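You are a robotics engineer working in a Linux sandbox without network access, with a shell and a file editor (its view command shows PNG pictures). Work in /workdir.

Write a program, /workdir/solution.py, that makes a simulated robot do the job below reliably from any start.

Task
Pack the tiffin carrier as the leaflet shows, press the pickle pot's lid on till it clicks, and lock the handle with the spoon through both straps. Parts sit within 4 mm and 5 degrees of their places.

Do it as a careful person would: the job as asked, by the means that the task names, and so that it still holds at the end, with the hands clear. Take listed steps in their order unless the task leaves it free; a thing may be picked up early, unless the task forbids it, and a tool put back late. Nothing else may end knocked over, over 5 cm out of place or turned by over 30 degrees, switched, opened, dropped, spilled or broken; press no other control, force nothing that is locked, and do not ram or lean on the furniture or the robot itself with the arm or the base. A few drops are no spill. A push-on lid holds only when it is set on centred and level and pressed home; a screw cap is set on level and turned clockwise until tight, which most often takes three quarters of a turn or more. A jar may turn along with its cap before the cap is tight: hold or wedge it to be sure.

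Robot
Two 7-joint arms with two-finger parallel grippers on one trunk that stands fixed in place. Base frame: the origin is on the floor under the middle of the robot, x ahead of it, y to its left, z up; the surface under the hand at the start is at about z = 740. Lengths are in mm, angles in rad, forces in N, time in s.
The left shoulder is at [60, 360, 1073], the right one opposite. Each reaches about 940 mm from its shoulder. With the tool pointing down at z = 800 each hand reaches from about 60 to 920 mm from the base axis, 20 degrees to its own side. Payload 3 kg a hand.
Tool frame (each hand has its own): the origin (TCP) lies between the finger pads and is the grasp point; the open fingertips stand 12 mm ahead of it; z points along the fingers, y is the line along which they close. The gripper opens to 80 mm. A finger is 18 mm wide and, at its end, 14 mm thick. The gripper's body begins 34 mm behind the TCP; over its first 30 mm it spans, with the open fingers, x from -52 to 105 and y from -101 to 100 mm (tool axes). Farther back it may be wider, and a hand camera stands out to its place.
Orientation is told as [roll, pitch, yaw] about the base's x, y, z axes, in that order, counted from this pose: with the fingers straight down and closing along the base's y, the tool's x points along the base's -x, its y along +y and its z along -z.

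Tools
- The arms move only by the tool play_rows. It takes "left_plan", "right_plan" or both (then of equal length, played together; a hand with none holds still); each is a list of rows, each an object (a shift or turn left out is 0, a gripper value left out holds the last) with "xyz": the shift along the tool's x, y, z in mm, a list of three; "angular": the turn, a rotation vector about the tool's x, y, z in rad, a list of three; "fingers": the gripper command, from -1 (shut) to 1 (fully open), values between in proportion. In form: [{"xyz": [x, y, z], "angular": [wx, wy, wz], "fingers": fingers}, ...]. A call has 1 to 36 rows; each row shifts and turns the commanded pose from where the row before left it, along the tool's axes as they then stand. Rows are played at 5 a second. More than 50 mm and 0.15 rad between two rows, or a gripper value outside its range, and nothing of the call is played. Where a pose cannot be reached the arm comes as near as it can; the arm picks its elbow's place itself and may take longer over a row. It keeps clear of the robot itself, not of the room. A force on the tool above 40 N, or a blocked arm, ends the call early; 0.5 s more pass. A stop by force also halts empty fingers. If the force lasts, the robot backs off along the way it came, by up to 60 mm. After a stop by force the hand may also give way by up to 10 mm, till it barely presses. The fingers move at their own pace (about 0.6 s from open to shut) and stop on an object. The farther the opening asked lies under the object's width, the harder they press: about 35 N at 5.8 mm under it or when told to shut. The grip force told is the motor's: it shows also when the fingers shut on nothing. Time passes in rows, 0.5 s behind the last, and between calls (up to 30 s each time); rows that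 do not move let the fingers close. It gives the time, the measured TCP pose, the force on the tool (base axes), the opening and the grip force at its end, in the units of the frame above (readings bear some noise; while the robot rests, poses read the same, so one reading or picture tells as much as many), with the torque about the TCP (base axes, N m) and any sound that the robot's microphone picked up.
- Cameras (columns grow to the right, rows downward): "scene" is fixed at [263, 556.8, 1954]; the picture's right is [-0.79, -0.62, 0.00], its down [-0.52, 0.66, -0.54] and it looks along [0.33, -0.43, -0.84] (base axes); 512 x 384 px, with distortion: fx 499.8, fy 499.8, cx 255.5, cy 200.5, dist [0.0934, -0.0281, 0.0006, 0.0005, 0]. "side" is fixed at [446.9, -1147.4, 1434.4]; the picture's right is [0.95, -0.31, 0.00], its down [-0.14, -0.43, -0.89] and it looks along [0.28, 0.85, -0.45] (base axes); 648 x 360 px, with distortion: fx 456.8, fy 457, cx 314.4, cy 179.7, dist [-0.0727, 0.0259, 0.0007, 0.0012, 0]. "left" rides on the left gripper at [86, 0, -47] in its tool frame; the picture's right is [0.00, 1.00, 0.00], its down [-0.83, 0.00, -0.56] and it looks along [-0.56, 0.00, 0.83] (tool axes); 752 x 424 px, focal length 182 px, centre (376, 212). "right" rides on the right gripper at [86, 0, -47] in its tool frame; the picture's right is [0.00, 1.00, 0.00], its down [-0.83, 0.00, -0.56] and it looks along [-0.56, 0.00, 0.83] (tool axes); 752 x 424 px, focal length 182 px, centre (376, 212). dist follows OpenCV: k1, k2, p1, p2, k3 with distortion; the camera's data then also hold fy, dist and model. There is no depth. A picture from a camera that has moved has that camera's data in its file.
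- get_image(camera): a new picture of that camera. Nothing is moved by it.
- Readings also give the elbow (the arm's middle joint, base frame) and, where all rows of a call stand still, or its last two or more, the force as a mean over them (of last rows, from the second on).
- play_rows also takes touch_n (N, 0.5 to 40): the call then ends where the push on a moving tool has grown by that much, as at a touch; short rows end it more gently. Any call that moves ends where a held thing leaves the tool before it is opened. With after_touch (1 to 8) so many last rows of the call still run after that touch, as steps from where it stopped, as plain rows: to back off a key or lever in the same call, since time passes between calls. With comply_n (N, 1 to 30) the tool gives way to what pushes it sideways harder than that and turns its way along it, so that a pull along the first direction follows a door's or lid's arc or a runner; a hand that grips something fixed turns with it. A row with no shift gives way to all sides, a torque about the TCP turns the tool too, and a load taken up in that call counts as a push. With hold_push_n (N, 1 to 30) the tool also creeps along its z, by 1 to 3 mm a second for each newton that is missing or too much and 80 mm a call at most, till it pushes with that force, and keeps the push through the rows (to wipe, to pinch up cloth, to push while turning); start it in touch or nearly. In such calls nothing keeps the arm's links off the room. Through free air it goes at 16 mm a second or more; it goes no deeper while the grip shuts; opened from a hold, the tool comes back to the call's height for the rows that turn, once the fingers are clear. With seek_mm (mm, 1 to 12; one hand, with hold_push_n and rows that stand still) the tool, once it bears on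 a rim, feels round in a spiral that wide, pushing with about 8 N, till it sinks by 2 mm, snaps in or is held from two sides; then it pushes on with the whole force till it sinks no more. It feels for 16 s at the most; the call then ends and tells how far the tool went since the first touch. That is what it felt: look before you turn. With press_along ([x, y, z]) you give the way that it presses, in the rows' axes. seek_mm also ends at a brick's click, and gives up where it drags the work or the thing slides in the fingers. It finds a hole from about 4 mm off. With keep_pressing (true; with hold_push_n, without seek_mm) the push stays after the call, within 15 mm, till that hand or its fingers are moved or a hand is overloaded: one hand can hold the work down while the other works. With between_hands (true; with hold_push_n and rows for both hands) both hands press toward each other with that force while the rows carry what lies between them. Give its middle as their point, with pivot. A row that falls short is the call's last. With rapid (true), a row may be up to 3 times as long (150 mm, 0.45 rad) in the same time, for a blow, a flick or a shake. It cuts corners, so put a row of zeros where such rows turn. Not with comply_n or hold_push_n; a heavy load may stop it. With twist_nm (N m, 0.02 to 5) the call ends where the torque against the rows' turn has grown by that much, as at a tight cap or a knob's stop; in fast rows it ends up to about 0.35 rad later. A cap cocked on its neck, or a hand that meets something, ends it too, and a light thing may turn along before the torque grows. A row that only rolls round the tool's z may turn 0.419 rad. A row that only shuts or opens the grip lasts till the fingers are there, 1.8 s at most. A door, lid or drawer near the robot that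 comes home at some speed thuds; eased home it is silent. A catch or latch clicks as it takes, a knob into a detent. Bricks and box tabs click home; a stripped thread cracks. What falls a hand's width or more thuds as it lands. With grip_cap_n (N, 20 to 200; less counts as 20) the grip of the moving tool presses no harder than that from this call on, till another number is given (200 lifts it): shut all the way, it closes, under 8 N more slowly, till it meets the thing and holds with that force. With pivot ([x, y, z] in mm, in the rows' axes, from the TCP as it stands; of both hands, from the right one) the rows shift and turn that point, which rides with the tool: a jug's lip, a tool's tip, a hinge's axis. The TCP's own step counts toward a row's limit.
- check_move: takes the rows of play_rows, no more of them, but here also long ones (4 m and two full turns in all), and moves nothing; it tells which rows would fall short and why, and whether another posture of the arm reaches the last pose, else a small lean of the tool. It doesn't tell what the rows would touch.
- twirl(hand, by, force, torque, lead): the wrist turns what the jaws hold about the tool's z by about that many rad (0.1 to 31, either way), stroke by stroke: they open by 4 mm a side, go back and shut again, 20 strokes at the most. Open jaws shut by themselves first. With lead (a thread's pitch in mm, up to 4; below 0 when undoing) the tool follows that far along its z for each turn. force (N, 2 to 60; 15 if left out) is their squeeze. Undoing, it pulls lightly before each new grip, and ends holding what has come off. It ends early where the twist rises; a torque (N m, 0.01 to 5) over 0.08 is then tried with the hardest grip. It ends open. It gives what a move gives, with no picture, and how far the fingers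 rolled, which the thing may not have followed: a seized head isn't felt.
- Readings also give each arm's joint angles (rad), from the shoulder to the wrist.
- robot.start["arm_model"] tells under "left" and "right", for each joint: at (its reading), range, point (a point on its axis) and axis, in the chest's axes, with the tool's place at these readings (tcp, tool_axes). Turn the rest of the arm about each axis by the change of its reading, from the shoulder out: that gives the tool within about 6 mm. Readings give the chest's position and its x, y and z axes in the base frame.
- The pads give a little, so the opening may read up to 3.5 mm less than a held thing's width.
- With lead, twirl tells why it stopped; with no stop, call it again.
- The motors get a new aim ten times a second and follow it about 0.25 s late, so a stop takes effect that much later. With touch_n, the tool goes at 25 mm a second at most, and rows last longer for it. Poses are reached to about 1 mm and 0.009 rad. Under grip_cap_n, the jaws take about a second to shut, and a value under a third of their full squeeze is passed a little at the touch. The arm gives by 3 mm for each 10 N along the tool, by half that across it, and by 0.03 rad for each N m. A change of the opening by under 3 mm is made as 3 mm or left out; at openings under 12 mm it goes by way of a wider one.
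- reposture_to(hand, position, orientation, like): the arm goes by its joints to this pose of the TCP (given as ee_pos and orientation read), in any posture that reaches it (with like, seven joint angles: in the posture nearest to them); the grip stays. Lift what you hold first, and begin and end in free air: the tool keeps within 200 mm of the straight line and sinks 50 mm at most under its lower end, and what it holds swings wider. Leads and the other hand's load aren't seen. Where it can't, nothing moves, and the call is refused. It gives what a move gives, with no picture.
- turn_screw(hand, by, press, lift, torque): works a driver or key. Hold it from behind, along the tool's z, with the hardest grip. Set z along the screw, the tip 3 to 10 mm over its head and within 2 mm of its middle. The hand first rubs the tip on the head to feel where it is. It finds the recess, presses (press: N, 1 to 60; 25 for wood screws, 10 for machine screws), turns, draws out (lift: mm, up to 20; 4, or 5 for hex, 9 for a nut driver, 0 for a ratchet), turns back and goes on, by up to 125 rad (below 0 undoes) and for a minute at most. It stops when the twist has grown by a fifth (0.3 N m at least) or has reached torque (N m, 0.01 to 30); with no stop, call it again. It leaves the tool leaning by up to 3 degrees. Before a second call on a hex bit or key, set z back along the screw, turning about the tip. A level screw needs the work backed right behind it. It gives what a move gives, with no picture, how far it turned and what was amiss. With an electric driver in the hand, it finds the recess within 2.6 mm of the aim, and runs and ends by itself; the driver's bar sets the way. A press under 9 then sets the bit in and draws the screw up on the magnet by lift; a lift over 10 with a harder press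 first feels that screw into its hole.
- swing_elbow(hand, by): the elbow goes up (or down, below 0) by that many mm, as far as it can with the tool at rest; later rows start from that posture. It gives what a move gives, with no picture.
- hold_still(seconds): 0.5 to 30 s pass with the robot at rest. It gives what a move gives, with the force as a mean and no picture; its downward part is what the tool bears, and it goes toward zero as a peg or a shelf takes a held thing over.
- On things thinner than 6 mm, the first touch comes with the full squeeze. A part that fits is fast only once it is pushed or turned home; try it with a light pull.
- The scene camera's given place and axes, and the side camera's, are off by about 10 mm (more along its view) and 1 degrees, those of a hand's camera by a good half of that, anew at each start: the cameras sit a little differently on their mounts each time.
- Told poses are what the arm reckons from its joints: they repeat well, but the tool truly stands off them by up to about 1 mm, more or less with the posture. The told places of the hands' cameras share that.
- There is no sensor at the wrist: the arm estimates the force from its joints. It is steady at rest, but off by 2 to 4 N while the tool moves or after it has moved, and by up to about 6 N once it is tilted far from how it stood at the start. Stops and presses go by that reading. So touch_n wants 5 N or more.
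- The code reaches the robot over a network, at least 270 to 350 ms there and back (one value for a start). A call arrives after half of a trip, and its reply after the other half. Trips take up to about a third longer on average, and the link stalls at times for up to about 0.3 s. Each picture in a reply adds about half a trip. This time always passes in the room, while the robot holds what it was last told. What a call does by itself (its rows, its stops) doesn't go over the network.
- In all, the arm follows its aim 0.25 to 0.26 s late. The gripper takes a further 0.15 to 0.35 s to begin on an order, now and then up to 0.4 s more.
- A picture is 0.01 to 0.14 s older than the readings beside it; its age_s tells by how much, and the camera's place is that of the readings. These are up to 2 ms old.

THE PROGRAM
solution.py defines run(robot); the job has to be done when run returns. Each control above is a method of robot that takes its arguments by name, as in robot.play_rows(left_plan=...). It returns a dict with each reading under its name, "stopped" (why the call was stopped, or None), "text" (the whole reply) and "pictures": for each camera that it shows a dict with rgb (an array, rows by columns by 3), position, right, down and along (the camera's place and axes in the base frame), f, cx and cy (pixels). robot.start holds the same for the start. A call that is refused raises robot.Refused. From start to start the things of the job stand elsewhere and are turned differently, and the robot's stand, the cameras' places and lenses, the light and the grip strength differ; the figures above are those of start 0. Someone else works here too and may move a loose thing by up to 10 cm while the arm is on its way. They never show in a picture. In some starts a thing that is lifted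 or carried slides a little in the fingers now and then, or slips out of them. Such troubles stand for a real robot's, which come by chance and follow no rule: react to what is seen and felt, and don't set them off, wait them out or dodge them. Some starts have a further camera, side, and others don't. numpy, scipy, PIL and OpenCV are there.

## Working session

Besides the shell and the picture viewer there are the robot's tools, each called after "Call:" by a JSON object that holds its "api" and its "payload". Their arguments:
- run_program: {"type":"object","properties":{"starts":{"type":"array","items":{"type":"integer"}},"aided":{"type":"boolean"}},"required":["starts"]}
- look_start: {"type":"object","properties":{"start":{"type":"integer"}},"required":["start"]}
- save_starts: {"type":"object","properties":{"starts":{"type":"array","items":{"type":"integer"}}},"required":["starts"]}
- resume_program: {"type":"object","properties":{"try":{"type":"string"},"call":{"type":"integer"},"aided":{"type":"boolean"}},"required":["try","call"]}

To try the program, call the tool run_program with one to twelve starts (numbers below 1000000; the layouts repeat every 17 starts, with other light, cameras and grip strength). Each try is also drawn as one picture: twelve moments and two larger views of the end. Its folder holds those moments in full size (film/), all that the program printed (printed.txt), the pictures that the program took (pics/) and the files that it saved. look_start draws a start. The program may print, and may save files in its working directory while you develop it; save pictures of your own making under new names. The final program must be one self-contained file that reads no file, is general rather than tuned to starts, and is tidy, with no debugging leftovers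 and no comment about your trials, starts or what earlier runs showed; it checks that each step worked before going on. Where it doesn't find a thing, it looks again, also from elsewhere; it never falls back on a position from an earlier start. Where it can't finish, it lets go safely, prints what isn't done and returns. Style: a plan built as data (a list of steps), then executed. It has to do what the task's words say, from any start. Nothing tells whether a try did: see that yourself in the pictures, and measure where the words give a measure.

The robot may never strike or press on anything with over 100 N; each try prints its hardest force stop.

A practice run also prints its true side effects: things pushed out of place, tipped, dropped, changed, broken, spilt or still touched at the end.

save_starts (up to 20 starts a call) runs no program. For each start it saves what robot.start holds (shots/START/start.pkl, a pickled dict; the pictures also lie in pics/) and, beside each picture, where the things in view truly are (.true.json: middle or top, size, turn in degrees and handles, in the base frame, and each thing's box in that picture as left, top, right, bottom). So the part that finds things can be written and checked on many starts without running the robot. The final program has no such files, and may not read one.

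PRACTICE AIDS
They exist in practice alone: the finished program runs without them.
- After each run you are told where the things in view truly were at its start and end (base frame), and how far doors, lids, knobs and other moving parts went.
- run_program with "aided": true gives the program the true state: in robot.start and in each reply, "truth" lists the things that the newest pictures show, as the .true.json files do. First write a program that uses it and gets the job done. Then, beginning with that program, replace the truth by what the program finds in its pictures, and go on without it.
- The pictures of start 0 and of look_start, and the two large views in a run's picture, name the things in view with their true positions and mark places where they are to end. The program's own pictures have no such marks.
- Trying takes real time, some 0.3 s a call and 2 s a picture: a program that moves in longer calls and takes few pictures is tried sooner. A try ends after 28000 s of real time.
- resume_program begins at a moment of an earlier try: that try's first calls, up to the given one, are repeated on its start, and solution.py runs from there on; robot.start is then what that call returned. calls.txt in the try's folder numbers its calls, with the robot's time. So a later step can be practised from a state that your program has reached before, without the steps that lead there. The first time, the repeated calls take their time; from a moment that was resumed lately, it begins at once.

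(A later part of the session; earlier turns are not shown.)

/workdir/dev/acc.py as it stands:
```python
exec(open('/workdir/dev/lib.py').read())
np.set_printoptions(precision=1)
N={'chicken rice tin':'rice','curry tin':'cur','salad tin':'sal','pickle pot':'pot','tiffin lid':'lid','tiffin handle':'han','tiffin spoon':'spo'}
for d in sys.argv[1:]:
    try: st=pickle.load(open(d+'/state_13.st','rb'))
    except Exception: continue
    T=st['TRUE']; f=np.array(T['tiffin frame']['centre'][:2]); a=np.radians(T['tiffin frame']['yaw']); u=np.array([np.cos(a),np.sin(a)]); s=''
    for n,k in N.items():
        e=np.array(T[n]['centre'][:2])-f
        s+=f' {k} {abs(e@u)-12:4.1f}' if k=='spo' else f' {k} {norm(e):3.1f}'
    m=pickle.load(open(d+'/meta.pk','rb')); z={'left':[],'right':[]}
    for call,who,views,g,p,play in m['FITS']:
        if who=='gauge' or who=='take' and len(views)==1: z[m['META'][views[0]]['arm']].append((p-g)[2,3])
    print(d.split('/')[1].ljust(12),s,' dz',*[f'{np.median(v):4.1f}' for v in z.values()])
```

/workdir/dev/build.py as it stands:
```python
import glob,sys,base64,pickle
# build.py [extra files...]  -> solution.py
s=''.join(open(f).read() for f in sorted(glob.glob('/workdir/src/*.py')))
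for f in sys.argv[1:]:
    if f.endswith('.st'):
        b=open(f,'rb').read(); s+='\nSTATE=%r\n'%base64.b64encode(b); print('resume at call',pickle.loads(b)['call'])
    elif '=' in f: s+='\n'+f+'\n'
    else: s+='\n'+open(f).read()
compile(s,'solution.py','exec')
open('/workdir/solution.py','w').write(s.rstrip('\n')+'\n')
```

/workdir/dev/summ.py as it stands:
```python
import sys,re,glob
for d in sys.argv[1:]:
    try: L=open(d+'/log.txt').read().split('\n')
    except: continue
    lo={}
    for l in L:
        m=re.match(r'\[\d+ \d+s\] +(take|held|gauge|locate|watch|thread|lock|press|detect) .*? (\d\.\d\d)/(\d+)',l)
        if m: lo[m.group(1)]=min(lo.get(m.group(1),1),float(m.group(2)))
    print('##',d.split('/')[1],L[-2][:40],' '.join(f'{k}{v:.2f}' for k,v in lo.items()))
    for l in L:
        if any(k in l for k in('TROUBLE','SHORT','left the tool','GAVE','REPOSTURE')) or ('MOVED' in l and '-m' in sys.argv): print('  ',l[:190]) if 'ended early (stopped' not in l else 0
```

```bash
cd /workdir && grep -v "carrier head\|take spoon" runs/036_start56/log.txt | tail -22 | cut -c1-170
```

```text
[324 0s] ===== 10 lock the handle with the spoon through both straps
[324 0s] TAKE spoon right lean 15.0 cost 10.1 to [ 736.5 -103.7  917. ] y-91.0 t0.0
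[337 530s]    gauge outline d [ 2.9 -0.9 -0.4] [ 0.   0.  -0.3] 0.75/119 [735.7 -94.6 739.6] y-91.3 t0.0 TRUE [736, -91, 837] z740 y-91 t0
[343 540s]    watch head d [-3.9  1.3 -2.3] [0.  0.  0.2] 0.52/495 [737.2 -90.8 737.7] y-91.1 t0.0 
[343 540s]    watch straps d [ 0.1 -1.4  0. ] [ 0.  0. -0.] 0.68/156 [735.8 -90.8 737.7] y-91.1 t0.0 
[344 540s]    watch spoon d [-2.9  0.6 -2.7] [ 0.5 -0.6 -0.2] 0.67/207 [ 732.2 -272.3  915.4] y-91.6 t0.8 
[349 546s]    watch head d [-0.6  1.1  0.2] [ 0.   0.  -0.5] 0.51/478 [736.9 -90.2 737.9] y-91.6 t0.0 
[349 546s]    watch straps d [ 0.4 -1.2  0. ] [0.  0.  0.7] 0.67/160 [735.7 -90.6 737.9] y-90.9 t0.0 
[350 546s]    watch spoon d [-1.  -0.6  0.5] [ 0.5  0.1 -0. ] 0.69/216 [ 731.3 -269.7  916.6] y-90.7 t0.5 
[355 552s]    watch head d [-0.2  1.   0. ] [ 0.   0.  -0.3] 0.51/488 [736.7 -90.4 738. ] y-91.2 t0.0 
[355 552s]    watch straps d [ 0.3 -1.   0. ] [0.  0.  0.3] 0.67/149 [735.6 -90.7 738. ] y-90.9 t0.0 
[356 552s]    watch spoon d [ 0.2 -0.1 -0.2] [ 0.5 -0.   0.1] 0.64/199 [ 733.2 -270.7  915.6] y-90.9 t0.6 
[388 594s] ===== 11 see that the spoon lies in its place
[392 599s]    settle head d [-1.6  1.1  0.1] [ 0.   0.  -0.3] 0.44/422 [736.8 -93.  740.1] y-91.6 t0.0 TRUE [735, -112, 915] z912 y-91 t0
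[392 599s]    settle bowl d [ 8.  -0.2 -0.2] [0. 0. 0.] 0.78/69 [ 736. -113.  917.] y-91.6 t0.0 TRUE [735, -112, 915] z912 y-91 t0
[396 609s]    MOVED tiffin spoon [735.0, -112.0, 915.0] [735.0, -104.0, 915.0] yaw -90.0 -90.0 tilt 0
[403 617s]    settle head d [-1.5  1.3 -0. ] [ 0.   0.  -0.4] 0.42/418 [737.1 -93.1 740. ] y-91.7 t0.0 TRUE [735, -104, 915] z912 y-90 t0
[403 617s]    settle bowl d [ 0.4  0.2 -0.1] [0. 0. 0.] 0.74/65 [ 736.9 -105.5  916.9] y-91.7 t0.0 TRUE [735, -104, 915] z912 y-90 t0
[404 619s] ===== 12 take the hands away
[406 624s] DONE
```

```bash
cd /workdir && python3 dev/build.py dev/trace.py
```

```text
(no output)
```

Call:
{"api": "run_program", "payload": {"starts": [63,64,65,66,67,68,69,70,71,72,73,74], "aided": true}}

```text
start 63: the program ran to its end; ended at 660 s after 394 calls; force stops 0; side effects: none; picture: runs/037_start63/film.png
truly, at the start (base frame, mm): tiffin frame middle [787.0, 135.0, 837.0], turned 98.0 degrees; chicken rice tin middle [631.0, 233.0, 766.0], turned -170.0 degrees; curry tin middle [830.0, -80.0, 766.0], turned -32.0 degrees; salad tin middle [916.0, 312.0, 766.0], turned -8.0 degrees; pickle pot middle [825.0, 440.0, 754.0], turned -177.0 degrees; tiffin lid middle [654.0, -221.0, 754.0], turned 119.0 degrees; tiffin handle middle [760.0, -416.0, 765.0], turned 136.0 degrees; tiffin spoon middle [585.0, 27.0, 759.0], turned -110.0 degrees; pickle pot lid middle [580.0, 385.0, 746.0], turned 40.0 degrees; spoon rest middle [585.0, 27.0, 749.0], turned -110.0 degrees
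truly, at the end (base frame, mm): tiffin frame middle [701.0, 99.0, 837.0], turned 70.0 degrees; chicken rice tin middle [702.0, 99.0, 770.0], turned 99.0 degrees; curry tin middle [701.0, 100.0, 816.0], turned -63.0 degrees; salad tin middle [701.0, 100.0, 862.0], turned 22.0 degrees; pickle pot middle [702.0, 101.0, 860.0], turned 97.0 degrees; tiffin lid middle [700.0, 99.0, 896.0], turned -41.0 degrees; tiffin handle middle [701.0, 99.0, 935.0], turned -111.0 degrees; tiffin spoon middle [698.0, 88.0, 915.0], turned -110.0 degrees; pickle pot lid middle [702.0, 101.0, 872.0], turned -32.0 degrees
done

start 64: the program ran to its end; ended at 672 s after 420 calls; force stops 0; side effects: none; picture: runs/037_start64/film.png
truly, at the start (base frame, mm): tiffin frame middle [764.0, -53.0, 837.0], turned -90.0 degrees; chicken rice tin middle [609.0, 244.0, 766.0], turned -124.0 degrees; curry tin middle [813.0, -251.0, 766.0], turned -47.0 degrees; salad tin middle [826.0, 257.0, 766.0], turned 142.0 degrees; pickle pot middle [557.0, 31.0, 754.0], turned -70.0 degrees; tiffin lid middle [607.0, -173.0, 754.0], turned -103.0 degrees; tiffin handle middle [652.0, -474.0, 765.0], turned 177.0 degrees; tiffin spoon middle [635.0, 37.0, 759.0], turned -99.0 degrees; pickle pot lid middle [759.0, 123.0, 746.0], turned 161.0 degrees; spoon rest middle [635.0, 37.0, 749.0], turned -99.0 degrees
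truly, at the end (base frame, mm): tiffin frame middle [777.0, -5.0, 837.0], turned -108.0 degrees; chicken rice tin middle [777.0, -5.0, 770.0], turned 148.0 degrees; curry tin middle [776.0, -4.0, 816.0], turned -28.0 degrees; salad tin middle [775.0, -4.0, 862.0], turned 62.0 degrees; pickle pot middle [775.0, -5.0, 860.0], turned -71.0 degrees; tiffin lid middle [775.0, -4.0, 896.0], turned -69.0 degrees; tiffin handle middle [776.0, -6.0, 935.0], turned -107.0 degrees; tiffin spoon middle [773.0, -16.0, 915.0], turned -107.0 degrees; pickle pot lid middle [775.0, -5.0, 872.0], turned 122.0 degrees
Trying to set the curry tin on the rice tin: a move ended early (stopped in row 12 (right hand): the held thing left the tool; the commanded pose is now the measured one).
done

start 65: the program ran to its end; ended at 798 s after 483 calls; force stops 0; side effects: none; picture: runs/037_start65/film.png
truly, at the start (base frame, mm): tiffin frame middle [821.0, 43.0, 837.0], turned 77.0 degrees; chicken rice tin middle [640.0, 180.0, 766.0], turned 146.0 degrees; curry tin middle [826.0, -179.0, 766.0], turned 94.0 degrees; salad tin middle [812.0, 226.0, 766.0], turned 110.0 degrees; pickle pot middle [782.0, 368.0, 754.0], turned -38.0 degrees; tiffin lid middle [656.0, -232.0, 754.0], turned 160.0 degrees; tiffin handle middle [709.0, -449.0, 765.0], turned 90.0 degrees; tiffin spoon middle [587.0, -40.0, 759.0], turned -108.0 degrees; pickle pot lid middle [626.0, 357.0, 746.0], turned -163.0 degrees; spoon rest middle [587.0, -40.0, 749.0], turned -108.0 degrees
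truly, at the end (base frame, mm): tiffin frame middle [727.0, 69.0, 837.0], turned 70.0 degrees; chicken rice tin middle [727.0, 70.0, 770.0], turned 56.0 degrees; curry tin middle [727.0, 70.0, 816.0], turned 125.0 degrees; salad tin middle [727.0, 69.0, 862.0], turned 69.0 degrees; pickle pot middle [725.0, 69.0, 860.0], turned -108.0 degrees; tiffin lid middle [726.0, 70.0, 896.0], turned 0.0 degrees; tiffin handle middle [727.0, 69.0, 935.0], turned 69.0 degrees; tiffin spoon middle [721.0, 58.0, 915.0], turned -111.0 degrees; pickle pot lid middle [725.0, 69.0, 872.0], turned 126.0 degrees
Trying to set the curry tin on the rice tin: a move ended early (stopped in row 4 (right hand): the held thing left the tool; the commanded pose is now the measured one).
Trying to set the curry tin on the rice tin: a move ended early (stopped in row 5 (right hand): the held thing left the tool; the commanded pose is now the measured one).
Trying to lock the handle with the spoon through both straps: a move ended early (stopped in row 5 (right hand): the held thing left the tool; the commanded pose is now the measured one).
done

start 66: the program ran to its end; ended at 699 s after 425 calls; force stops 0; side effects: none; picture: runs/037_start66/film.png
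truly, at the start (base frame, mm): tiffin frame middle [821.0, 177.0, 837.0], turned -79.0 degrees; chicken rice tin middle [641.0, 311.0, 766.0], turned -82.0 degrees; curry tin middle [793.0, 0.0, 766.0], turned -52.0 degrees; salad tin middle [812.0, 340.0, 766.0], turned 67.0 degrees; pickle pot middle [604.0, 440.0, 754.0], turned 58.0 degrees; tiffin lid middle [620.0, -98.0, 754.0], turned -94.0 degrees; tiffin handle middle [763.0, -252.0, 765.0], turned -110.0 degrees; tiffin spoon middle [628.0, 125.0, 759.0], turned -87.0 degrees; pickle pot lid middle [650.0, 546.0, 746.0], turned -90.0 degrees; spoon rest middle [628.0, 125.0, 749.0], turned -87.0 degrees
truly, at the end (base frame, mm): tiffin frame middle [734.0, 194.0, 837.0], turned -111.0 degrees; chicken rice tin middle [734.0, 194.0, 770.0], turned 168.0 degrees; curry tin middle [733.0, 195.0, 816.0], turned 119.0 degrees; salad tin middle [733.0, 194.0, 862.0], turned -15.0 degrees; pickle pot middle [733.0, 195.0, 860.0], turned 76.0 degrees; tiffin lid middle [734.0, 195.0, 896.0], turned -24.0 degrees; tiffin handle middle [734.0, 195.0, 935.0], turned 69.0 degrees; tiffin spoon middle [729.0, 182.0, 915.0], turned -111.0 degrees; pickle pot lid middle [733.0, 195.0, 872.0], turned -81.0 degrees
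done

start 67: the program ran to its end; ended at 653 s after 393 calls; force stops 0; side effects: none; picture: runs/037_start67/film.png
truly, at the start (base frame, mm): tiffin frame middle [725.0, 10.0, 837.0], turned -107.0 degrees; chicken rice tin middle [670.0, 251.0, 766.0], turned 92.0 degrees; curry tin middle [812.0, -325.0, 766.0], turned -49.0 degrees; salad tin middle [832.0, 256.0, 766.0], turned 94.0 degrees; pickle pot middle [580.0, 403.0, 754.0], turned -144.0 degrees; tiffin lid middle [598.0, -190.0, 754.0], turned -91.0 degrees; tiffin handle middle [621.0, -304.0, 765.0], turned -11.0 degrees; tiffin spoon middle [582.0, 4.0, 759.0], turned -92.0 degrees; pickle pot lid middle [839.0, 378.0, 746.0], turned 11.0 degrees; spoon rest middle [582.0, 4.0, 749.0], turned -92.0 degrees
truly, at the end (base frame, mm): tiffin frame middle [681.0, 57.0, 837.0], turned -110.0 degrees; chicken rice tin middle [681.0, 57.0, 770.0], turned 2.0 degrees; curry tin middle [681.0, 58.0, 816.0], turned 10.0 degrees; salad tin middle [681.0, 56.0, 862.0], turned -7.0 degrees; pickle pot middle [683.0, 56.0, 860.0], turned 146.0 degrees; tiffin lid middle [682.0, 57.0, 896.0], turned -111.0 degrees; tiffin handle middle [681.0, 57.0, 935.0], turned 69.0 degrees; tiffin spoon middle [678.0, 47.0, 915.0], turned -110.0 degrees; pickle pot lid middle [683.0, 56.0, 872.0], turned 81.0 degrees
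done

start 68: the program ran to its end; ended at 628 s after 404 calls; force stops 0; side effects: none; picture: runs/037_start68/film.png
truly, at the start (base frame, mm): tiffin frame middle [831.0, -1.0, 837.0], turned -177.0 degrees; chicken rice tin middle [651.0, 153.0, 766.0], turned -88.0 degrees; curry tin middle [831.0, -208.0, 766.0], turned 103.0 degrees; salad tin middle [846.0, 207.0, 766.0], turned 78.0 degrees; pickle pot middle [745.0, 353.0, 754.0], turned 118.0 degrees; tiffin lid middle [661.0, -288.0, 754.0], turned -31.0 degrees; tiffin handle middle [830.0, -376.0, 765.0], turned 74.0 degrees; tiffin spoon middle [653.0, -28.0, 759.0], turned -75.0 degrees; pickle pot lid middle [656.0, 379.0, 746.0], turned -33.0 degrees; spoon rest middle [653.0, -28.0, 749.0], turned -75.0 degrees
truly, at the end (base frame, mm): tiffin frame middle [735.0, 41.0, 837.0], turned -111.0 degrees; chicken rice tin middle [735.0, 41.0, 770.0], turned -90.0 degrees; curry tin middle [735.0, 40.0, 816.0], turned 132.0 degrees; salad tin middle [735.0, 41.0, 862.0], turned 37.0 degrees; pickle pot middle [733.0, 41.0, 860.0], turned 47.0 degrees; tiffin lid middle [735.0, 41.0, 896.0], turned 168.0 degrees; tiffin handle middle [734.0, 40.0, 935.0], turned 69.0 degrees; tiffin spoon middle [730.0, 30.0, 915.0], turned -111.0 degrees; pickle pot lid middle [733.0, 41.0, 872.0], turned -104.0 degrees
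done

start 69: the program ran to its end; ended at 626 s after 394 calls; force stops 0; side effects: none; picture: runs/037_start69/film.png
truly, at the start (base frame, mm): tiffin frame middle [814.0, 30.0, 837.0], turned 44.0 degrees; chicken rice tin middle [664.0, 269.0, 766.0], turned -92.0 degrees; curry tin middle [808.0, -133.0, 766.0], turned 179.0 degrees; salad tin middle [825.0, 257.0, 766.0], turned -179.0 degrees; pickle pot middle [683.0, 490.0, 754.0], turned -124.0 degrees; tiffin lid middle [612.0, -159.0, 754.0], turned -90.0 degrees; tiffin handle middle [720.0, -372.0, 765.0], turned -80.0 degrees; tiffin spoon middle [605.0, 94.0, 759.0], turned -110.0 degrees; pickle pot lid middle [589.0, 429.0, 746.0], turned -44.0 degrees; spoon rest middle [605.0, 94.0, 749.0], turned -110.0 degrees
truly, at the end (base frame, mm): tiffin frame middle [725.0, 84.0, 837.0], turned 69.0 degrees; chicken rice tin middle [725.0, 84.0, 770.0], turned 158.0 degrees; curry tin middle [725.0, 84.0, 816.0], turned -152.0 degrees; salad tin middle [725.0, 83.0, 862.0], turned 130.0 degrees; pickle pot middle [726.0, 84.0, 860.0], turned 156.0 degrees; tiffin lid middle [725.0, 84.0, 896.0], turned -120.0 degrees; tiffin handle middle [725.0, 83.0, 935.0], turned 69.0 degrees; tiffin spoon middle [719.0, 73.0, 915.0], turned -110.0 degrees; pickle pot lid middle [726.0, 84.0, 872.0], turned -125.0 degrees
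done

start 70: the program ran to its end; ended at 745 s after 446 calls; force stops 0; side effects: none; picture: runs/037_start70/film.png
truly, at the start (base frame, mm): tiffin frame middle [802.0, -85.0, 837.0], turned -75.0 degrees; chicken rice tin middle [676.0, 281.0, 766.0], turned -172.0 degrees; curry tin middle [804.0, -370.0, 766.0], turned -65.0 degrees; salad tin middle [737.0, 71.0, 766.0], turned 177.0 degrees; pickle pot middle [791.0, 230.0, 754.0], turned 23.0 degrees; tiffin lid middle [627.0, -173.0, 754.0], turned -108.0 degrees; tiffin handle middle [619.0, -311.0, 765.0], turned 11.0 degrees; tiffin spoon middle [596.0, 22.0, 759.0], turned -101.0 degrees; pickle pot lid middle [630.0, 420.0, 746.0], turned -74.0 degrees; spoon rest middle [596.0, 22.0, 749.0], turned -101.0 degrees
truly, at the end (base frame, mm): tiffin frame middle [754.0, -86.0, 837.0], turned -90.0 degrees; chicken rice tin middle [754.0, -86.0, 770.0], turned 99.0 degrees; curry tin middle [753.0, -86.0, 816.0], turned 26.0 degrees; salad tin middle [755.0, -87.0, 862.0], turned -172.0 degrees; pickle pot middle [754.0, -86.0, 860.0], turned 25.0 degrees; tiffin lid middle [755.0, -86.0, 896.0], turned -67.0 degrees; tiffin handle middle [755.0, -87.0, 935.0], turned 90.0 degrees; tiffin spoon middle [755.0, -99.0, 915.0], turned -89.0 degrees; pickle pot lid middle [754.0, -86.0, 872.0], turned -149.0 degrees
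Trying to lay the pot's lid on the pot: the pot lid is not where it was.
done

start 71: the program ran to its end; ended at 804 s after 504 calls; force stops 0; side effects: none; picture: runs/037_start71/film.png
truly, at the start (base frame, mm): tiffin frame middle [751.0, 225.0, 837.0], turned -89.0 degrees; chicken rice tin middle [653.0, 412.0, 766.0], turned -87.0 degrees; curry tin middle [839.0, 6.0, 766.0], turned -26.0 degrees; salad tin middle [808.0, 396.0, 766.0], turned 25.0 degrees; pickle pot middle [665.0, 519.0, 754.0], turned -1.0 degrees; tiffin lid middle [614.0, -17.0, 754.0], turned -80.0 degrees; tiffin handle middle [760.0, -194.0, 765.0], turned 125.0 degrees; tiffin spoon middle [609.0, 189.0, 759.0], turned -106.0 degrees; pickle pot lid middle [750.0, 573.0, 746.0], turned -47.0 degrees; spoon rest middle [609.0, 189.0, 749.0], turned -106.0 degrees
truly, at the end (base frame, mm): tiffin frame middle [718.0, 226.0, 837.0], turned -111.0 degrees; chicken rice tin middle [718.0, 227.0, 770.0], turned -38.0 degrees; curry tin middle [719.0, 227.0, 816.0], turned -173.0 degrees; salad tin middle [719.0, 227.0, 862.0], turned 49.0 degrees; pickle pot middle [719.0, 226.0, 860.0], turned 43.0 degrees; tiffin lid middle [718.0, 226.0, 896.0], turned -21.0 degrees; tiffin handle middle [719.0, 226.0, 935.0], turned -111.0 degrees; tiffin spoon middle [713.0, 215.0, 915.0], turned -110.0 degrees; pickle pot lid middle [719.0, 226.0, 872.0], turned -38.0 degrees
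Trying to set the salad tin on the curry tin: the salad tin is not where it was.
Trying to set the salad tin on the curry tin: a move ended early (stopped in row 5 (left hand): the held thing left the tool; the commanded pose is now the measured one).
Trying to set the pickle pot in the salad tin: a move ended early (stopped in row 9 (left hand): the held thing left the tool; the commanded pose is now the measured one).
done

start 72: the program ran to its end; ended at 623 s after 385 calls; force stops 0; side effects: none; picture: runs/037_start72/film.png
truly, at the start (base frame, mm): tiffin frame middle [772.0, 64.0, 837.0], turned -90.0 degrees; chicken rice tin middle [642.0, 296.0, 766.0], turned 104.0 degrees; curry tin middle [791.0, -137.0, 766.0], turned -91.0 degrees; salad tin middle [848.0, 328.0, 766.0], turned -77.0 degrees; pickle pot middle [846.0, 468.0, 754.0], turned -64.0 degrees; tiffin lid middle [627.0, -119.0, 754.0], turned -166.0 degrees; tiffin handle middle [659.0, -332.0, 765.0], turned -72.0 degrees; tiffin spoon middle [585.0, 98.0, 759.0], turned -76.0 degrees; pickle pot lid middle [743.0, 465.0, 746.0], turned 8.0 degrees; spoon rest middle [585.0, 98.0, 749.0], turned -76.0 degrees
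truly, at the end (base frame, mm): tiffin frame middle [676.0, 125.0, 837.0], turned -110.0 degrees; chicken rice tin middle [676.0, 124.0, 770.0], turned 4.0 degrees; curry tin middle [676.0, 125.0, 816.0], turned -41.0 degrees; salad tin middle [678.0, 126.0, 862.0], turned 162.0 degrees; pickle pot middle [679.0, 125.0, 860.0], turned -156.0 degrees; tiffin lid middle [676.0, 125.0, 896.0], turned 163.0 degrees; tiffin handle middle [677.0, 125.0, 935.0], turned 69.0 degrees; tiffin spoon middle [672.0, 114.0, 915.0], turned -110.0 degrees; pickle pot lid middle [679.0, 125.0, 872.0], turned -73.0 degrees
done

start 73: the program ran to its end; ended at 662 s after 425 calls; force stops 0; side effects: none; picture: runs/037_start73/film.png
truly, at the start (base frame, mm): tiffin frame middle [775.0, -163.0, 837.0], turned -8.0 degrees; chicken rice tin middle [652.0, 23.0, 766.0], turned -63.0 degrees; curry tin middle [843.0, -380.0, 766.0], turned 13.0 degrees; salad tin middle [825.0, 30.0, 766.0], turned 60.0 degrees; pickle pot middle [604.0, 157.0, 754.0], turned -136.0 degrees; tiffin lid middle [670.0, -384.0, 754.0], turned -12.0 degrees; tiffin handle middle [648.0, -578.0, 765.0], turned 160.0 degrees; tiffin spoon middle [655.0, -192.0, 759.0], turned -87.0 degrees; pickle pot lid middle [685.0, 263.0, 746.0], turned 37.0 degrees; spoon rest middle [655.0, -192.0, 749.0], turned -87.0 degrees
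truly, at the end (base frame, mm): tiffin frame middle [734.0, -91.0, 837.0], turned -92.0 degrees; chicken rice tin middle [734.0, -91.0, 770.0], turned -16.0 degrees; curry tin middle [736.0, -90.0, 816.0], turned 70.0 degrees; salad tin middle [737.0, -91.0, 862.0], turned 50.0 degrees; pickle pot middle [737.0, -89.0, 860.0], turned -127.0 degrees; tiffin lid middle [735.0, -92.0, 896.0], turned 36.0 degrees; tiffin handle middle [735.0, -92.0, 935.0], turned -92.0 degrees; tiffin spoon middle [732.0, -103.0, 915.0], turned -92.0 degrees; pickle pot lid middle [737.0, -89.0, 872.0], turned -16.0 degrees
Trying to lay the pot's lid on the pot: the pot lid is not where it was.
done

start 74: the program ran to its end; ended at 677 s after 410 calls; force stops 0; side effects: none; picture: runs/037_start74/film.png
truly, at the start (base frame, mm): tiffin frame middle [813.0, 85.0, 837.0], turned -96.0 degrees; chicken rice tin middle [581.0, 283.0, 766.0], turned -84.0 degrees; curry tin middle [831.0, -162.0, 766.0], turned -132.0 degrees; salad tin middle [840.0, 252.0, 766.0], turned -111.0 degrees; pickle pot middle [691.0, 276.0, 754.0], turned 40.0 degrees; tiffin lid middle [636.0, -197.0, 754.0], turned -78.0 degrees; tiffin handle middle [656.0, -354.0, 765.0], turned -78.0 degrees; tiffin spoon middle [627.0, 18.0, 759.0], turned -116.0 degrees; pickle pot lid middle [734.0, 414.0, 746.0], turned 4.0 degrees; spoon rest middle [627.0, 18.0, 749.0], turned -116.0 degrees
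truly, at the end (base frame, mm): tiffin frame middle [716.0, -17.0, 837.0], turned -109.0 degrees; chicken rice tin middle [716.0, -16.0, 770.0], turned 176.0 degrees; curry tin middle [716.0, -17.0, 816.0], turned -172.0 degrees; salad tin middle [716.0, -18.0, 862.0], turned -170.0 degrees; pickle pot middle [716.0, -18.0, 860.0], turned -21.0 degrees; tiffin lid middle [716.0, -16.0, 896.0], turned -77.0 degrees; tiffin handle middle [716.0, -18.0, 935.0], turned 71.0 degrees; tiffin spoon middle [711.0, -28.0, 915.0], turned -109.0 degrees; pickle pot lid middle [716.0, -18.0, 872.0], turned -65.0 degrees
Trying to stand the frame where both hands reach it: the frame is not where it was.
done
```

```bash
cd /workdir; python3 dev/acc.py runs/037_*; grep -h "settle bowl" runs/037_*/log.txt | cut -c1-80; python3 dev/summ.py runs/037_start* | grep -v SHORT | cut -c1-170 | head -70
```

```text
037_start63   rice 1.0 cur 1.0 sal 1.0 pot 2.2 lid 1.0 han 0.0 spo -0.6  dz -1.3  0.5
037_start64   rice 0.0 cur 1.4 sal 2.2 pot 2.0 lid 2.2 han 1.4 spo -0.3  dz -0.1  1.3
037_start65   rice 1.0 cur 1.0 sal 0.0 pot 2.0 lid 1.4 han 0.0 spo  0.4  dz -0.3  1.2
037_start66   rice 0.0 cur 1.4 sal 1.0 pot 1.4 lid 1.0 han 1.0 spo  1.0  dz  0.2  0.6
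037_start67   rice 0.0 cur 1.0 sal 1.0 pot 2.2 lid 1.0 han 0.0 spo -1.6  dz -0.3  0.6
037_start68   rice 0.0 cur 1.0 sal 0.0 pot 2.0 lid 0.0 han 1.4 spo  0.1  dz -0.9  0.5
037_start69   rice 0.0 cur 0.0 sal 1.0 pot 1.0 lid 0.0 han 1.0 spo  0.4  dz -0.2  0.8
037_start70   rice 0.0 cur 1.0 sal 1.4 pot 0.0 lid 1.0 han 1.4 spo  1.0  dz -0.8  0.8
037_start71   rice 1.0 cur 1.4 sal 1.4 pot 1.0 lid 0.0 han 1.0 spo  0.1  dz -0.1 -0.3
037_start72   rice 1.0 cur 0.0 sal 2.2 pot 3.0 lid 0.0 han 1.0 spo -0.3  dz -0.2  0.8
037_start73   rice 0.0 cur 2.2 sal 3.0 pot 3.6 lid 1.4 han 1.4 spo  0.1  dz  0.1  0.9
037_start74   rice 1.0 cur 0.0 sal 1.0 pot 1.0 lid 1.0 han 1.0 spo  0.0  dz -0.8 -2.4
[391 652s]    settle bowl d [-0.1  0.7  0. ] [0. 0. 0.] 0.62/55 [696.5  85.2 916
[417 666s]    settle bowl d [-0.4  0.   0. ] [0. 0. 0.] 0.67/59 [772.  -17.3 918
[469 772s]    settle bowl d [ 1.9 -2.1 -0.4] [0. 0. 0.] 0.82/72 [720.   56.5 918
[480 790s]    settle bowl d [ 0.3 -2.2 -0.3] [0. 0. 0.] 0.82/72 [720.4  58.3 918
[422 691s]    settle bowl d [ 1.3  0.4 -0.4] [0. 0. 0.] 0.65/57 [729.9 181.5 917
[390 646s]    settle bowl d [-1.3  0.8 -0.2] [0. 0. 0.] 0.80/70 [678.4  45.5 917
[390 603s]    settle bowl d [-2.7 -1.6 -0.2] [0. 0. 0.] 0.73/64 [728.7  33.2 916
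[401 621s]    settle bowl d [-0.7 -1.5 -0.1] [0. 0. 0.] 0.76/67 [727.9  31.1 917
[391 618s]    settle bowl d [-0.1 -0.8 -0.1] [0. 0. 0.] 0.75/66 [720.2  71.9 917
[432 720s]    settle bowl d [ 1.6  1.2 -0. ] [0. 0. 0.] 0.77/68 [755.3 -99.5 918
[443 738s]    settle bowl d [ 0.5  0.5 -0.2] [0. 0. 0.] 0.92/81 [755.2 -98.4 917
[501 797s]    settle bowl d [-0.4 -0.3 -0.2] [0. 0. 0.] 0.81/71 [714.8 214.9 916
[382 616s]    settle bowl d [-0.8  0.8 -0.3] [0. 0. 0.] 0.77/68 [672.8 113.9 917
[411 638s]    settle bowl d [ 1.7 -2.2 -0.1] [0. 0. 0.] 0.91/80 [ 733.3 -106.1  
[422 655s]    settle bowl d [-0.2 -2.2 -0.1] [0. 0. 0.] 0.89/78 [ 733.4 -104.2  
[407 670s]    settle bowl d [-1.3 -0.4 -0.2] [0. 0. 0.] 0.72/63 [711.4 -26.  915
## 037_start63 [394 660s] DONE detect0.73 take0.83 held0.54 locate0.64 gauge0.64 press0.87 watch0.65
## 037_start64 [420 672s] DONE detect0.62 take0.73 held0.47 locate0.63 gauge0.53 press0.63 watch0.63
   [104 226s]    STOP stopped in row 12 (right hand): the held thing left the tool; the comm [421.1, 452.1, 1079.6] [781.1, -105.9, 939.4]
   [409 658s]    REPOSTURE left [-2.44, 0.841, 2.323, 2.559, -0.597, 1.285, 0.269] [-0.15, -0.562, -0.087, 2.595, -0.049, 1.105, -0.204] [420.0, 449.7, 1079.4] [-0.002, -
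## 037_start65 [483 797s] DONE detect0.54 take0.69 held0.43 locate0.48 gauge0.60 press0.70 watch0.46
   [104 231s]    STOP stopped in row 4 (right hand): the held thing left the tool; the comma [420.3, 450.5, 1079.0] [770.7, -99.2, 850.5]
   [128 268s]    STOP stopped in row 5 (right hand): the held thing left the tool; the comma [420.3, 450.5, 1078.9] [784.1, -114.3, 857.5]
   [383 649s]    STOP stopped in row 5 (right hand): the held thing left the tool; the comma [418.9, 450.0, 1079.1] [599.2, -164.2, 828.7]
## 037_start66 [425 699s] DONE detect0.72 take0.79 held0.52 locate0.52 gauge0.65 press0.66 watch0.60
## 037_start67 [393 653s] DONE detect0.83 take0.82 held0.61 locate0.68 gauge0.75 press0.81 watch0.66
## 037_start68 [404 628s] DONE detect0.56 take0.71 held0.48 locate0.53 gauge0.62 press0.80 watch0.66
## 037_start69 [394 626s] DONE detect0.67 take0.84 held0.53 locate0.52 gauge0.72 press0.76 watch0.62
## 037_start70 [446 745s] DONE detect0.71 take0.49 held0.44 locate0.53 gauge0.57 press0.56 watch0.62
   [238 436s] TROUBLE the pot lid is not where it was
## 037_start71 [504 804s] DONE detect0.78 take0.55 held0.56 locate0.73 gauge0.75 press0.85 watch0.66
   [147 284s] TROUBLE the salad tin is not where it was
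   [168 318s]    STOP stopped in row 5 (left hand): the held thing left the tool; the comman [675.7, 396.9, 834.3] [420.2, -451.2, 1077.5]
   [229 406s]    STOP stopped in row 9 (left hand): the held thing left the tool; the comman [625.7, 379.6, 856.7] [420.0, -451.3, 1077.6]
## 037_start72 [385 623s] DONE detect0.83 take0.84 held0.49 locate0.57 gauge0.63 press0.59 watch0.70
## 037_start73 [425 662s] DONE detect0.71 take0.49 held0.57 locate0.61 gauge0.57 press0.37 watch0.58
   [211 359s] TROUBLE the pot lid is not where it was
## 037_start74 [410 677s] DONE detect0.71 take0.52 held0.44 locate0.44 gauge0.69 press0.70 watch0.61
   [33 114s] TROUBLE the frame is not where it was
   [44 158s]    REPOSTURE left [0.609, -0.771, -0.747, 2.559, -0.524, 1.25, 0.202] [-0.106, -0.559, -0.127, 2.588, -0.075, 1.112, -0.178] [420.3, 449.9, 1079.8] [0.0, 0.0
```

```bash
cd /workdir && awk '/===== 3/,/===== 8/' runs/037_start73/log.txt | grep -v "take \|confirms\|detect" | cut -c1-165
```

```text
[90 186s] ===== 3 set the curry tin on the rice tin
[90 186s] TAKE curry tin right lean -0.0 cost 0.2 to [736.2 -92.5 790. ] y88.9 t0.0
[101 200s]    held [-0.2  0.6  0.6] [0.1 0.  0. ] 0.97/125 disp0.9 o4.2 at [ 843.9 -380.   753.7] y30.1 t0.2 TRUE [842, -379, 779] z753 y12 t0
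[103 204s]    held [-0.   0.  -0.1] [0.1 0.  0. ] 0.74/95 disp0.2 o4.2 at [806.4 -93.8 946.3] y88.5 t0.2 TRUE [805, -93, 972] z945 y71 t0
[103 204s]    gauge outline d [-0.  -0.1  0.7] [0.  0.  0.1] 0.72/219 [736.3 -92.6 740.7] y89.0 t0.0 TRUE [735, -92, 837] z740 y-91 t0
[105 207s]    held [-0.  0. -0.] [ 0. -0.  0.] 0.75/97 disp0.0 o4.2 at [736.1 -93.3 946.6] y89.0 t0.2 TRUE [735, -93, 972] z945 y71 t0
[105 207s]    gauge outline d [-0.   0.2  0.5] [0. 0. 0.] 0.72/372 [736.1 -92.6 740.5] y89.0 t0.0 TRUE [735, -92, 837] z740 y-91 t0
[107 209s]    held [-0.   0.1  0. ] [0. 0. 0.] 0.74/96 disp0.1 o4.2 at [736.7 -92.5 941.9] y89.0 t0.3 TRUE [735, -92, 967] z941 y71 t0
[107 209s]    gauge outline d [-0.1  0.1  0.6] [0. 0. 0.] 0.73/528 [736.  -92.7 740.6] y89.1 t0.0 TRUE [735, -92, 837] z740 y-91 t0
[109 212s]    held [ 0.  0. -0.] [ 0.1 -0.   0. ] 0.75/97 disp0.1 o4.2 at [735.6 -92.5 928.4] y89.0 t0.1 TRUE [735, -92, 954] z927 y71 t0
[111 214s]    held [-0.   0.1 -0. ] [0.1 0.  0. ] 0.77/99 disp0.1 o4.2 at [736.3 -92.8 912.1] y89.0 t0.0 TRUE [735, -92, 937] z911 y71 t0
[113 216s]    held [-0.   0.1 -0. ] [ 0.1 -0.   0. ] 0.81/105 disp0.1 o4.2 at [735.9 -92.7 895.1] y89.0 t0.0 TRUE [735, -92, 920] z894 y71 t0
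[115 219s]    held [-0.1  0.1  0. ] [ 0.1  0.  -0. ] 0.76/98 disp0.2 o4.2 at [735.4 -92.8 874.8] y89.0 t0.1 TRUE [734, -92, 900] z873 y71 t0
[117 223s]    held [-0.2  0.1  0. ] [ 0.3 -0.1  0. ] 0.63/81 disp0.4 o4.2 at [736.2 -92.7 824.3] y89.5 t0.2 TRUE [735, -92, 850] z823 y72 t0
[119 226s]    held [-0.2  0.1  0. ] [ 0.3 -0.1  0. ] 0.60/77 disp0.4 o4.2 at [736.5 -92.8 798.9] y89.0 t0.2 TRUE [736, -92, 824] z798 y71 t0
[120 230s]    STOP stopped in row 13 (right hand): the force on the tool changed by as mu [418.9, 449.6, 1078.8] [680.5, -90.9, 838.9]
[124 234s]    locate tin d [ 0.7 -0.9  0.9] [-0.1 -0.  -0. ] 0.63/92 [736.9 -91.9 790.9] y89.1 t0.1 TRUE [736, -91, 816] z790 y71 t0
[128 238s]    locate tin d [ 0.7 -0.8  0.9] [-0.1  0.1 -0. ] 0.84/326 [736.8 -92.  790.9] y89.1 t0.1 TRUE [736, -91, 816] z790 y71 t0
[129 240s] ===== 4 set the salad tin on the curry tin
[129 240s] TAKE salad tin left lean -0.0 cost 3.2 to [736.  -92.7 836. ] y59.1 t0.0
[141 260s]    held [ 0.2  0.6 -0.4] [0.1 0.1 0. ] 0.93/118 disp0.8 o2.7 at [826.   30.9 753.2] y70.0 t0.4 TRUE [825, 30, 779] z752 y61 t1
[143 265s]    held [ 0.1  0.2 -0. ] [ 0.1 -0.1 -0. ] 0.91/115 disp0.3 o2.7 at [ 760.9 -105.   947.3] y59.2 t0.3 TRUE [761, -106, 973] z947 y50 t0
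[143 265s]    gauge outline d [ 2.2 -0.3  1.4] [0.  0.  0.1] 0.86/190 [736.3 -90.4 741.4] y89.1 t0.0 TRUE [735, -92, 837] z740 y-91 t0
[145 267s]    held [ 0.  0. -0.] [ 0.  0. -0.] 0.87/111 disp0.0 o2.7 at [736.3 -90.2 946.4] y59.2 t0.4 TRUE [736, -91, 972] z946 y50 t0
[145 267s]    gauge outline d [0.1 0.1 1.1] [0.  0.  0.3] 0.85/381 [736.2 -90.4 741.1] y89.5 t0.0 TRUE [735, -92, 837] z740 y-91 t0
[147 268s]    held [ 0.  0. -0.] [ 0. -0. -0.] 0.87/111 disp0.1 o2.7 at [736.5 -91.2 940.8] y59.2 t0.2 TRUE [736, -92, 967] z940 y50 t0
[147 268s]    gauge outline d [0.1 0.  1.3] [0. 0. 0.] 0.85/569 [736.2 -90.2 741.3] y89.5 t0.0 TRUE [735, -92, 837] z740 y-91 t0
[149 270s]    held [ 0.  0. -0.] [ 0. -0. -0.] 0.89/113 disp0.1 o2.7 at [735.9 -90.2 929.2] y59.7 t0.2 TRUE [735, -91, 955] z929 y51 t0
[151 272s]    held [ 0.   0.1 -0. ] [ 0. -0. -0.] 0.86/109 disp0.1 o2.7 at [736.4 -90.3 913.2] y59.7 t0.2 TRUE [736, -91, 939] z913 y51 t0
[153 275s]    held [ 0.   0.  -0.1] [ 0. -0. -0.] 0.89/113 disp0.1 o2.7 at [736.1 -90.4 894.7] y59.2 t0.1 TRUE [736, -92, 920] z894 y50 t0
[155 277s]    held [-0.1  0.  -0. ] [0. 0. 0.] 0.87/110 disp0.1 o2.7 at [736.2 -89.5 873.9] y59.2 t0.4 TRUE [736, -91, 900] z873 y50 t0
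[157 280s]    held [-0.   0.1 -0. ] [ 0.1  0.  -0. ] 0.61/77 disp0.1 o2.7 at [735.9 -90.3 845.2] y59.7 t0.2 TRUE [736, -91, 871] z845 y51 t0
[158 284s]    STOP stopped in row 13 (left hand): the force on the tool changed by as muc [688.5, -63.3, 885.8] [421.7, -450.6, 1081.2]
[162 288s]    locate tin d [ 0.1 -0.3 -0.1] [-0.1 -0.   0. ] 0.88/88 [736.5 -90.2 835.9] y59.5 t0.1 TRUE [736, -91, 862] z836 y51 t0
[166 292s]    locate tin d [ 0.2 -0.1 -0.1] [-0.1 -0.   0. ] 0.94/349 [736.4 -90.1 835.9] y59.5 t0.1 TRUE [736, -91, 862] z836 y51 t0
[167 293s] ===== 5 set the pickle pot in the salad tin
[167 293s] TAKE pickle pot right lean -0.0 cost 2.5 to [736.2 -90.2 846. ] y49.5 t0.0
[179 314s]    held [0.8 0.  0.1] [-0.1 -0.2 -0. ] 0.96/83 disp0.8 o41.2 at [605.  157.  753.6] y40.3 t0.2 TRUE [604, 157, 768] z753 y-136 t0
[181 319s]    held [ 0.4 -0.1 -0.2] [-0.4 -0.4 -0. ] 0.93/81 disp0.5 o41.2 at [682.8 -44.3 947.6] y49.4 t0.2 TRUE [681, -45, 961] z947 y-127 t0
[181 319s]    gauge tin d [-1.8 -0.7  0.8] [0. 0. 0.] 0.87/157 [736.8 -92.  836.8] y89.5 t0.0 TRUE [736, -91, 862] z836 y51 t0
[183 321s]    held [-0.  -0.2  0.1] [0.1 0.  0. ] 0.84/74 disp0.3 o41.2 at [737.3 -91.7 946.6] y49.5 t0.2 TRUE [736, -93, 961] z946 y-127 t1
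[183 321s]    gauge tin d [0.1 0.1 0.9] [0. 0. 0.] 0.85/274 [736.8 -91.9 836.9] y89.5 t0.0 TRUE [736, -91, 862] z836 y51 t0
[185 323s]    held [-0.3 -0.4  0.2] [ 0.   0.1 -0. ] 0.83/72 disp0.6 o41.2 at [736.2 -91.6 941.2] y49.5 t0.3 TRUE [735, -92, 955] z941 y-127 t1
[185 323s]    gauge tin d [-0.   0.1  1. ] [0. 0. 0.] 0.86/399 [736.7 -91.9 837. ] y89.5 t0.0 TRUE [736, -91, 862] z836 y51 t0
[187 325s]    held [-0.2 -0.5  0.2] [-0.2  0.1 -0. ] 0.90/78 disp0.6 o41.2 at [736.9 -91.8 928.9] y49.5 t0.2 TRUE [735, -92, 943] z929 y-127 t1
[189 327s]    held [ 0.3 -0.2 -0.1] [-0.  -0.1  0. ] 0.79/68 disp0.3 o41.2 at [736.6 -92.3 912.2] y49.5 t0.3 TRUE [735, -93, 926] z912 y-127 t1
[191 330s]    held [-0.1 -0.5  0.1] [-0.3  0.1 -0. ] 0.78/64 disp0.5 o41.2 at [737.1 -91.5 894.7] y49.5 t0.3 TRUE [736, -92, 909] z894 y-127 t1
[193 332s]    held [ 0.5 -0.  -0.2] [0.1 0.  0. ] 0.77/60 disp0.6 o41.2 at [736.3 -92.  875.1] y49.5 t0.3 TRUE [735, -93, 889] z875 y-127 t0
[195 335s]    held [ 0.6 -0.  -0.2] [ 0.2 -0.   0. ] 0.84/70 disp0.7 o41.2 at [736.7 -92.1 854.5] y49.5 t0.3 TRUE [735, -93, 868] z854 y-127 t1
[196 339s]    STOP stopped in row 13 (right hand): the force on the tool changed by as mu [419.5, 449.0, 1078.8] [736.0, -92.1, 870.4]
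[197 340s]    MOVED salad tin [736.0, -91.0, 862.0] [739.0, -93.0, 862.0] yaw 51.0 51.0 tilt 0
[200 343s]    locate pot d [-0.3 -2.2  0.7] [0.  0.1 0. ] 0.89/78 [738.2 -93.6 846.7] y49.5 t0.1 TRUE [737, -93, 860] z846 y-126 t0
[204 347s]    locate pot d [-0.1 -2.1  0.6] [0.  0.1 0. ] 0.92/242 [738.3 -93.4 846.6] y49.5 t0.1 TRUE [737, -93, 860] z846 y-126 t0
[205 349s] ===== 6 lay the pot's lid on the pot
[205 349s] TAKE pot lid left lean 12.0 cost 10.2 to [736.2 -90.2 867.5] y-60.5 t0.0
[210 359s]    MOVED pickle pot lid [685.0, 263.0, 746.0] [629.0, 248.0, 746.0] yaw 37.0 34.0 tilt 0
[211 359s]    MOVED pickle pot lid [629.0, 248.0, 746.0] [613.0, 244.0, 746.0] yaw 34.0 34.0 tilt 0
[211 359s] TROUBLE the pot lid is not where it was
[220 374s] TAKE pot lid left lean 12.0 cost 10.2 to [736.2 -90.2 867.5] y-60.5 t0.0
[231 389s]    held [-0.9  0.  -1.3] [-0.1 -0.8  0. ] 1.00/52 disp1.9 o46.0 at [612.8 244.7 753.7] y-9.9 t0.2 TRUE [612, 244, 758] z752 y34 t0
[233 395s]    held [ 0.5 -0.2 -0.2] [-0.1  0.1 -0. ] 1.00/52 disp0.6 o46.0 at [781.4 -46.1 946.8] y-60.3 t0.2 TRUE [781, -48, 953] z947 y-16 t1
[233 395s]    gauge pot d [-2.2 -1.5 -0.6] [0. 0. 0.] 0.57/56 [737.7 -92.4 845.4] y89.5 t0.0 TRUE [737, -93, 860] z846 y-126 t0
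[235 397s]    held [ 0.   0.1 -0. ] [ 0.1 -0.   0. ] 1.00/52 disp0.1 o46.0 at [737.3 -92.5 947.1] y-60.7 t0.1 TRUE [737, -94, 953] z947 y-16 t1
[235 397s]    gauge pot d [-0.  -0.3 -0.5] [0. 0. 0.] 0.73/147 [738.  -92.4 845.5] y89.5 t0.0 TRUE [737, -93, 860] z846 y-126 t0
[237 398s]    held [0.  0.3 0. ] [ 0.3 -0.1  0. ] 1.00/52 disp0.3 o46.0 at [737.4 -92.4 940.6] y-60.7 t0.1 TRUE [737, -94, 947] z941 y-16 t1
[237 398s]    gauge pot d [ 0.1 -0.  -0.6] [0. 0. 0.] 0.80/242 [738.  -92.4 845.4] y89.5 t0.0 TRUE [737, -93, 860] z846 y-126 t0
[239 400s]    held [-0.1  0.2  0.2] [ 0.3 -0.2 -0. ] 1.00/52 disp0.4 o46.0 at [738.9 -92.2 929.1] y-60.2 t0.1 TRUE [739, -94, 935] z929 y-16 t1
[241 403s]    held [0.  0.2 0.1] [ 0.3 -0.2  0. ] 1.00/52 disp0.3 o46.0 at [737.2 -92.6 912.1] y-60.7 t0.1 TRUE [737, -94, 918] z912 y-16 t1
[243 405s]    held [0.1 0.1 0. ] [ 0.3 -0.4  0. ] 1.00/52 disp0.3 o46.0 at [738.2 -91.9 895.3] y-60.6 t0.4 TRUE [738, -93, 901] z895 y-16 t0
[245 407s]    held [ 0.2  0.1 -0.1] [ 0.2 -0.3  0. ] 0.94/49 disp0.4 o46.0 at [737.8 -93.2 876.2] y-60.7 t0.1 TRUE [738, -95, 882] z876 y-16 t1
[246 411s]    STOP stopped in row 14 (left hand): the force on the tool changed by as muc [738.2, -93.4, 881.3] [420.2, -450.9, 1079.1]
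[250 415s]    locate pot_lid d [ 0.5 -0.4 -0.5] [-0.  -0.5 -0. ] 0.86/38 [737.9 -93.  867. ] y-60.5 t0.5 TRUE [738, -94, 873] z867 y-16 t0
[254 419s]    locate pot_lid d [ 0.5 -0.2 -0.6] [ 0.1 -0.2 -0. ] 0.91/122 [738.  -92.9 866.9] y-60.5 t0.2 TRUE [738, -94, 873] z867 y-16 t0
[255 421s] ===== 7 press the pot's lid on till it clicks
[260 432s]    press pot_lid d [-0.5 -4.6 -0.7] [0. 0. 0.] 0.87/61 [739.3 -93.6 866.8] y49.5 t0.0 TRUE [738, -94, 873] z867 y-16 t0
[264 436s]    press pot_lid d [-0.6 -4.7 -0.6] [0. 0. 0.] 0.93/126 [739.4 -93.7 866.9] y49.5 t0.0 TRUE [738, -94, 873] z867 y-16 t0
[264 436s]    press outline d [-1.7 -2.3 -0.3] [0.  0.  1.8] 0.37/200 [738.5 -92.  739.7] y91.3 t0.0 TRUE [738, -94, 873] z867 y-16 t0
[266 441s]    STOP stopped in row 9 (right hand): the force on the tool changed by as muc [418.8, 448.9, 1079.9] [738.6, -93.2, 891.2]
[269 447s]    HEARD snap
[270 448s]    SHORT right want [737.1 -91.5 916.2] y-130.0 t179.9 is [736.4 -91.7 901.5] y-130.0 t179.9 spare 76.93321640570116 (np.float64(-0.49538504579310527), np
[273 452s] ===== 8 lay the tiffin lid on the salad tin
```

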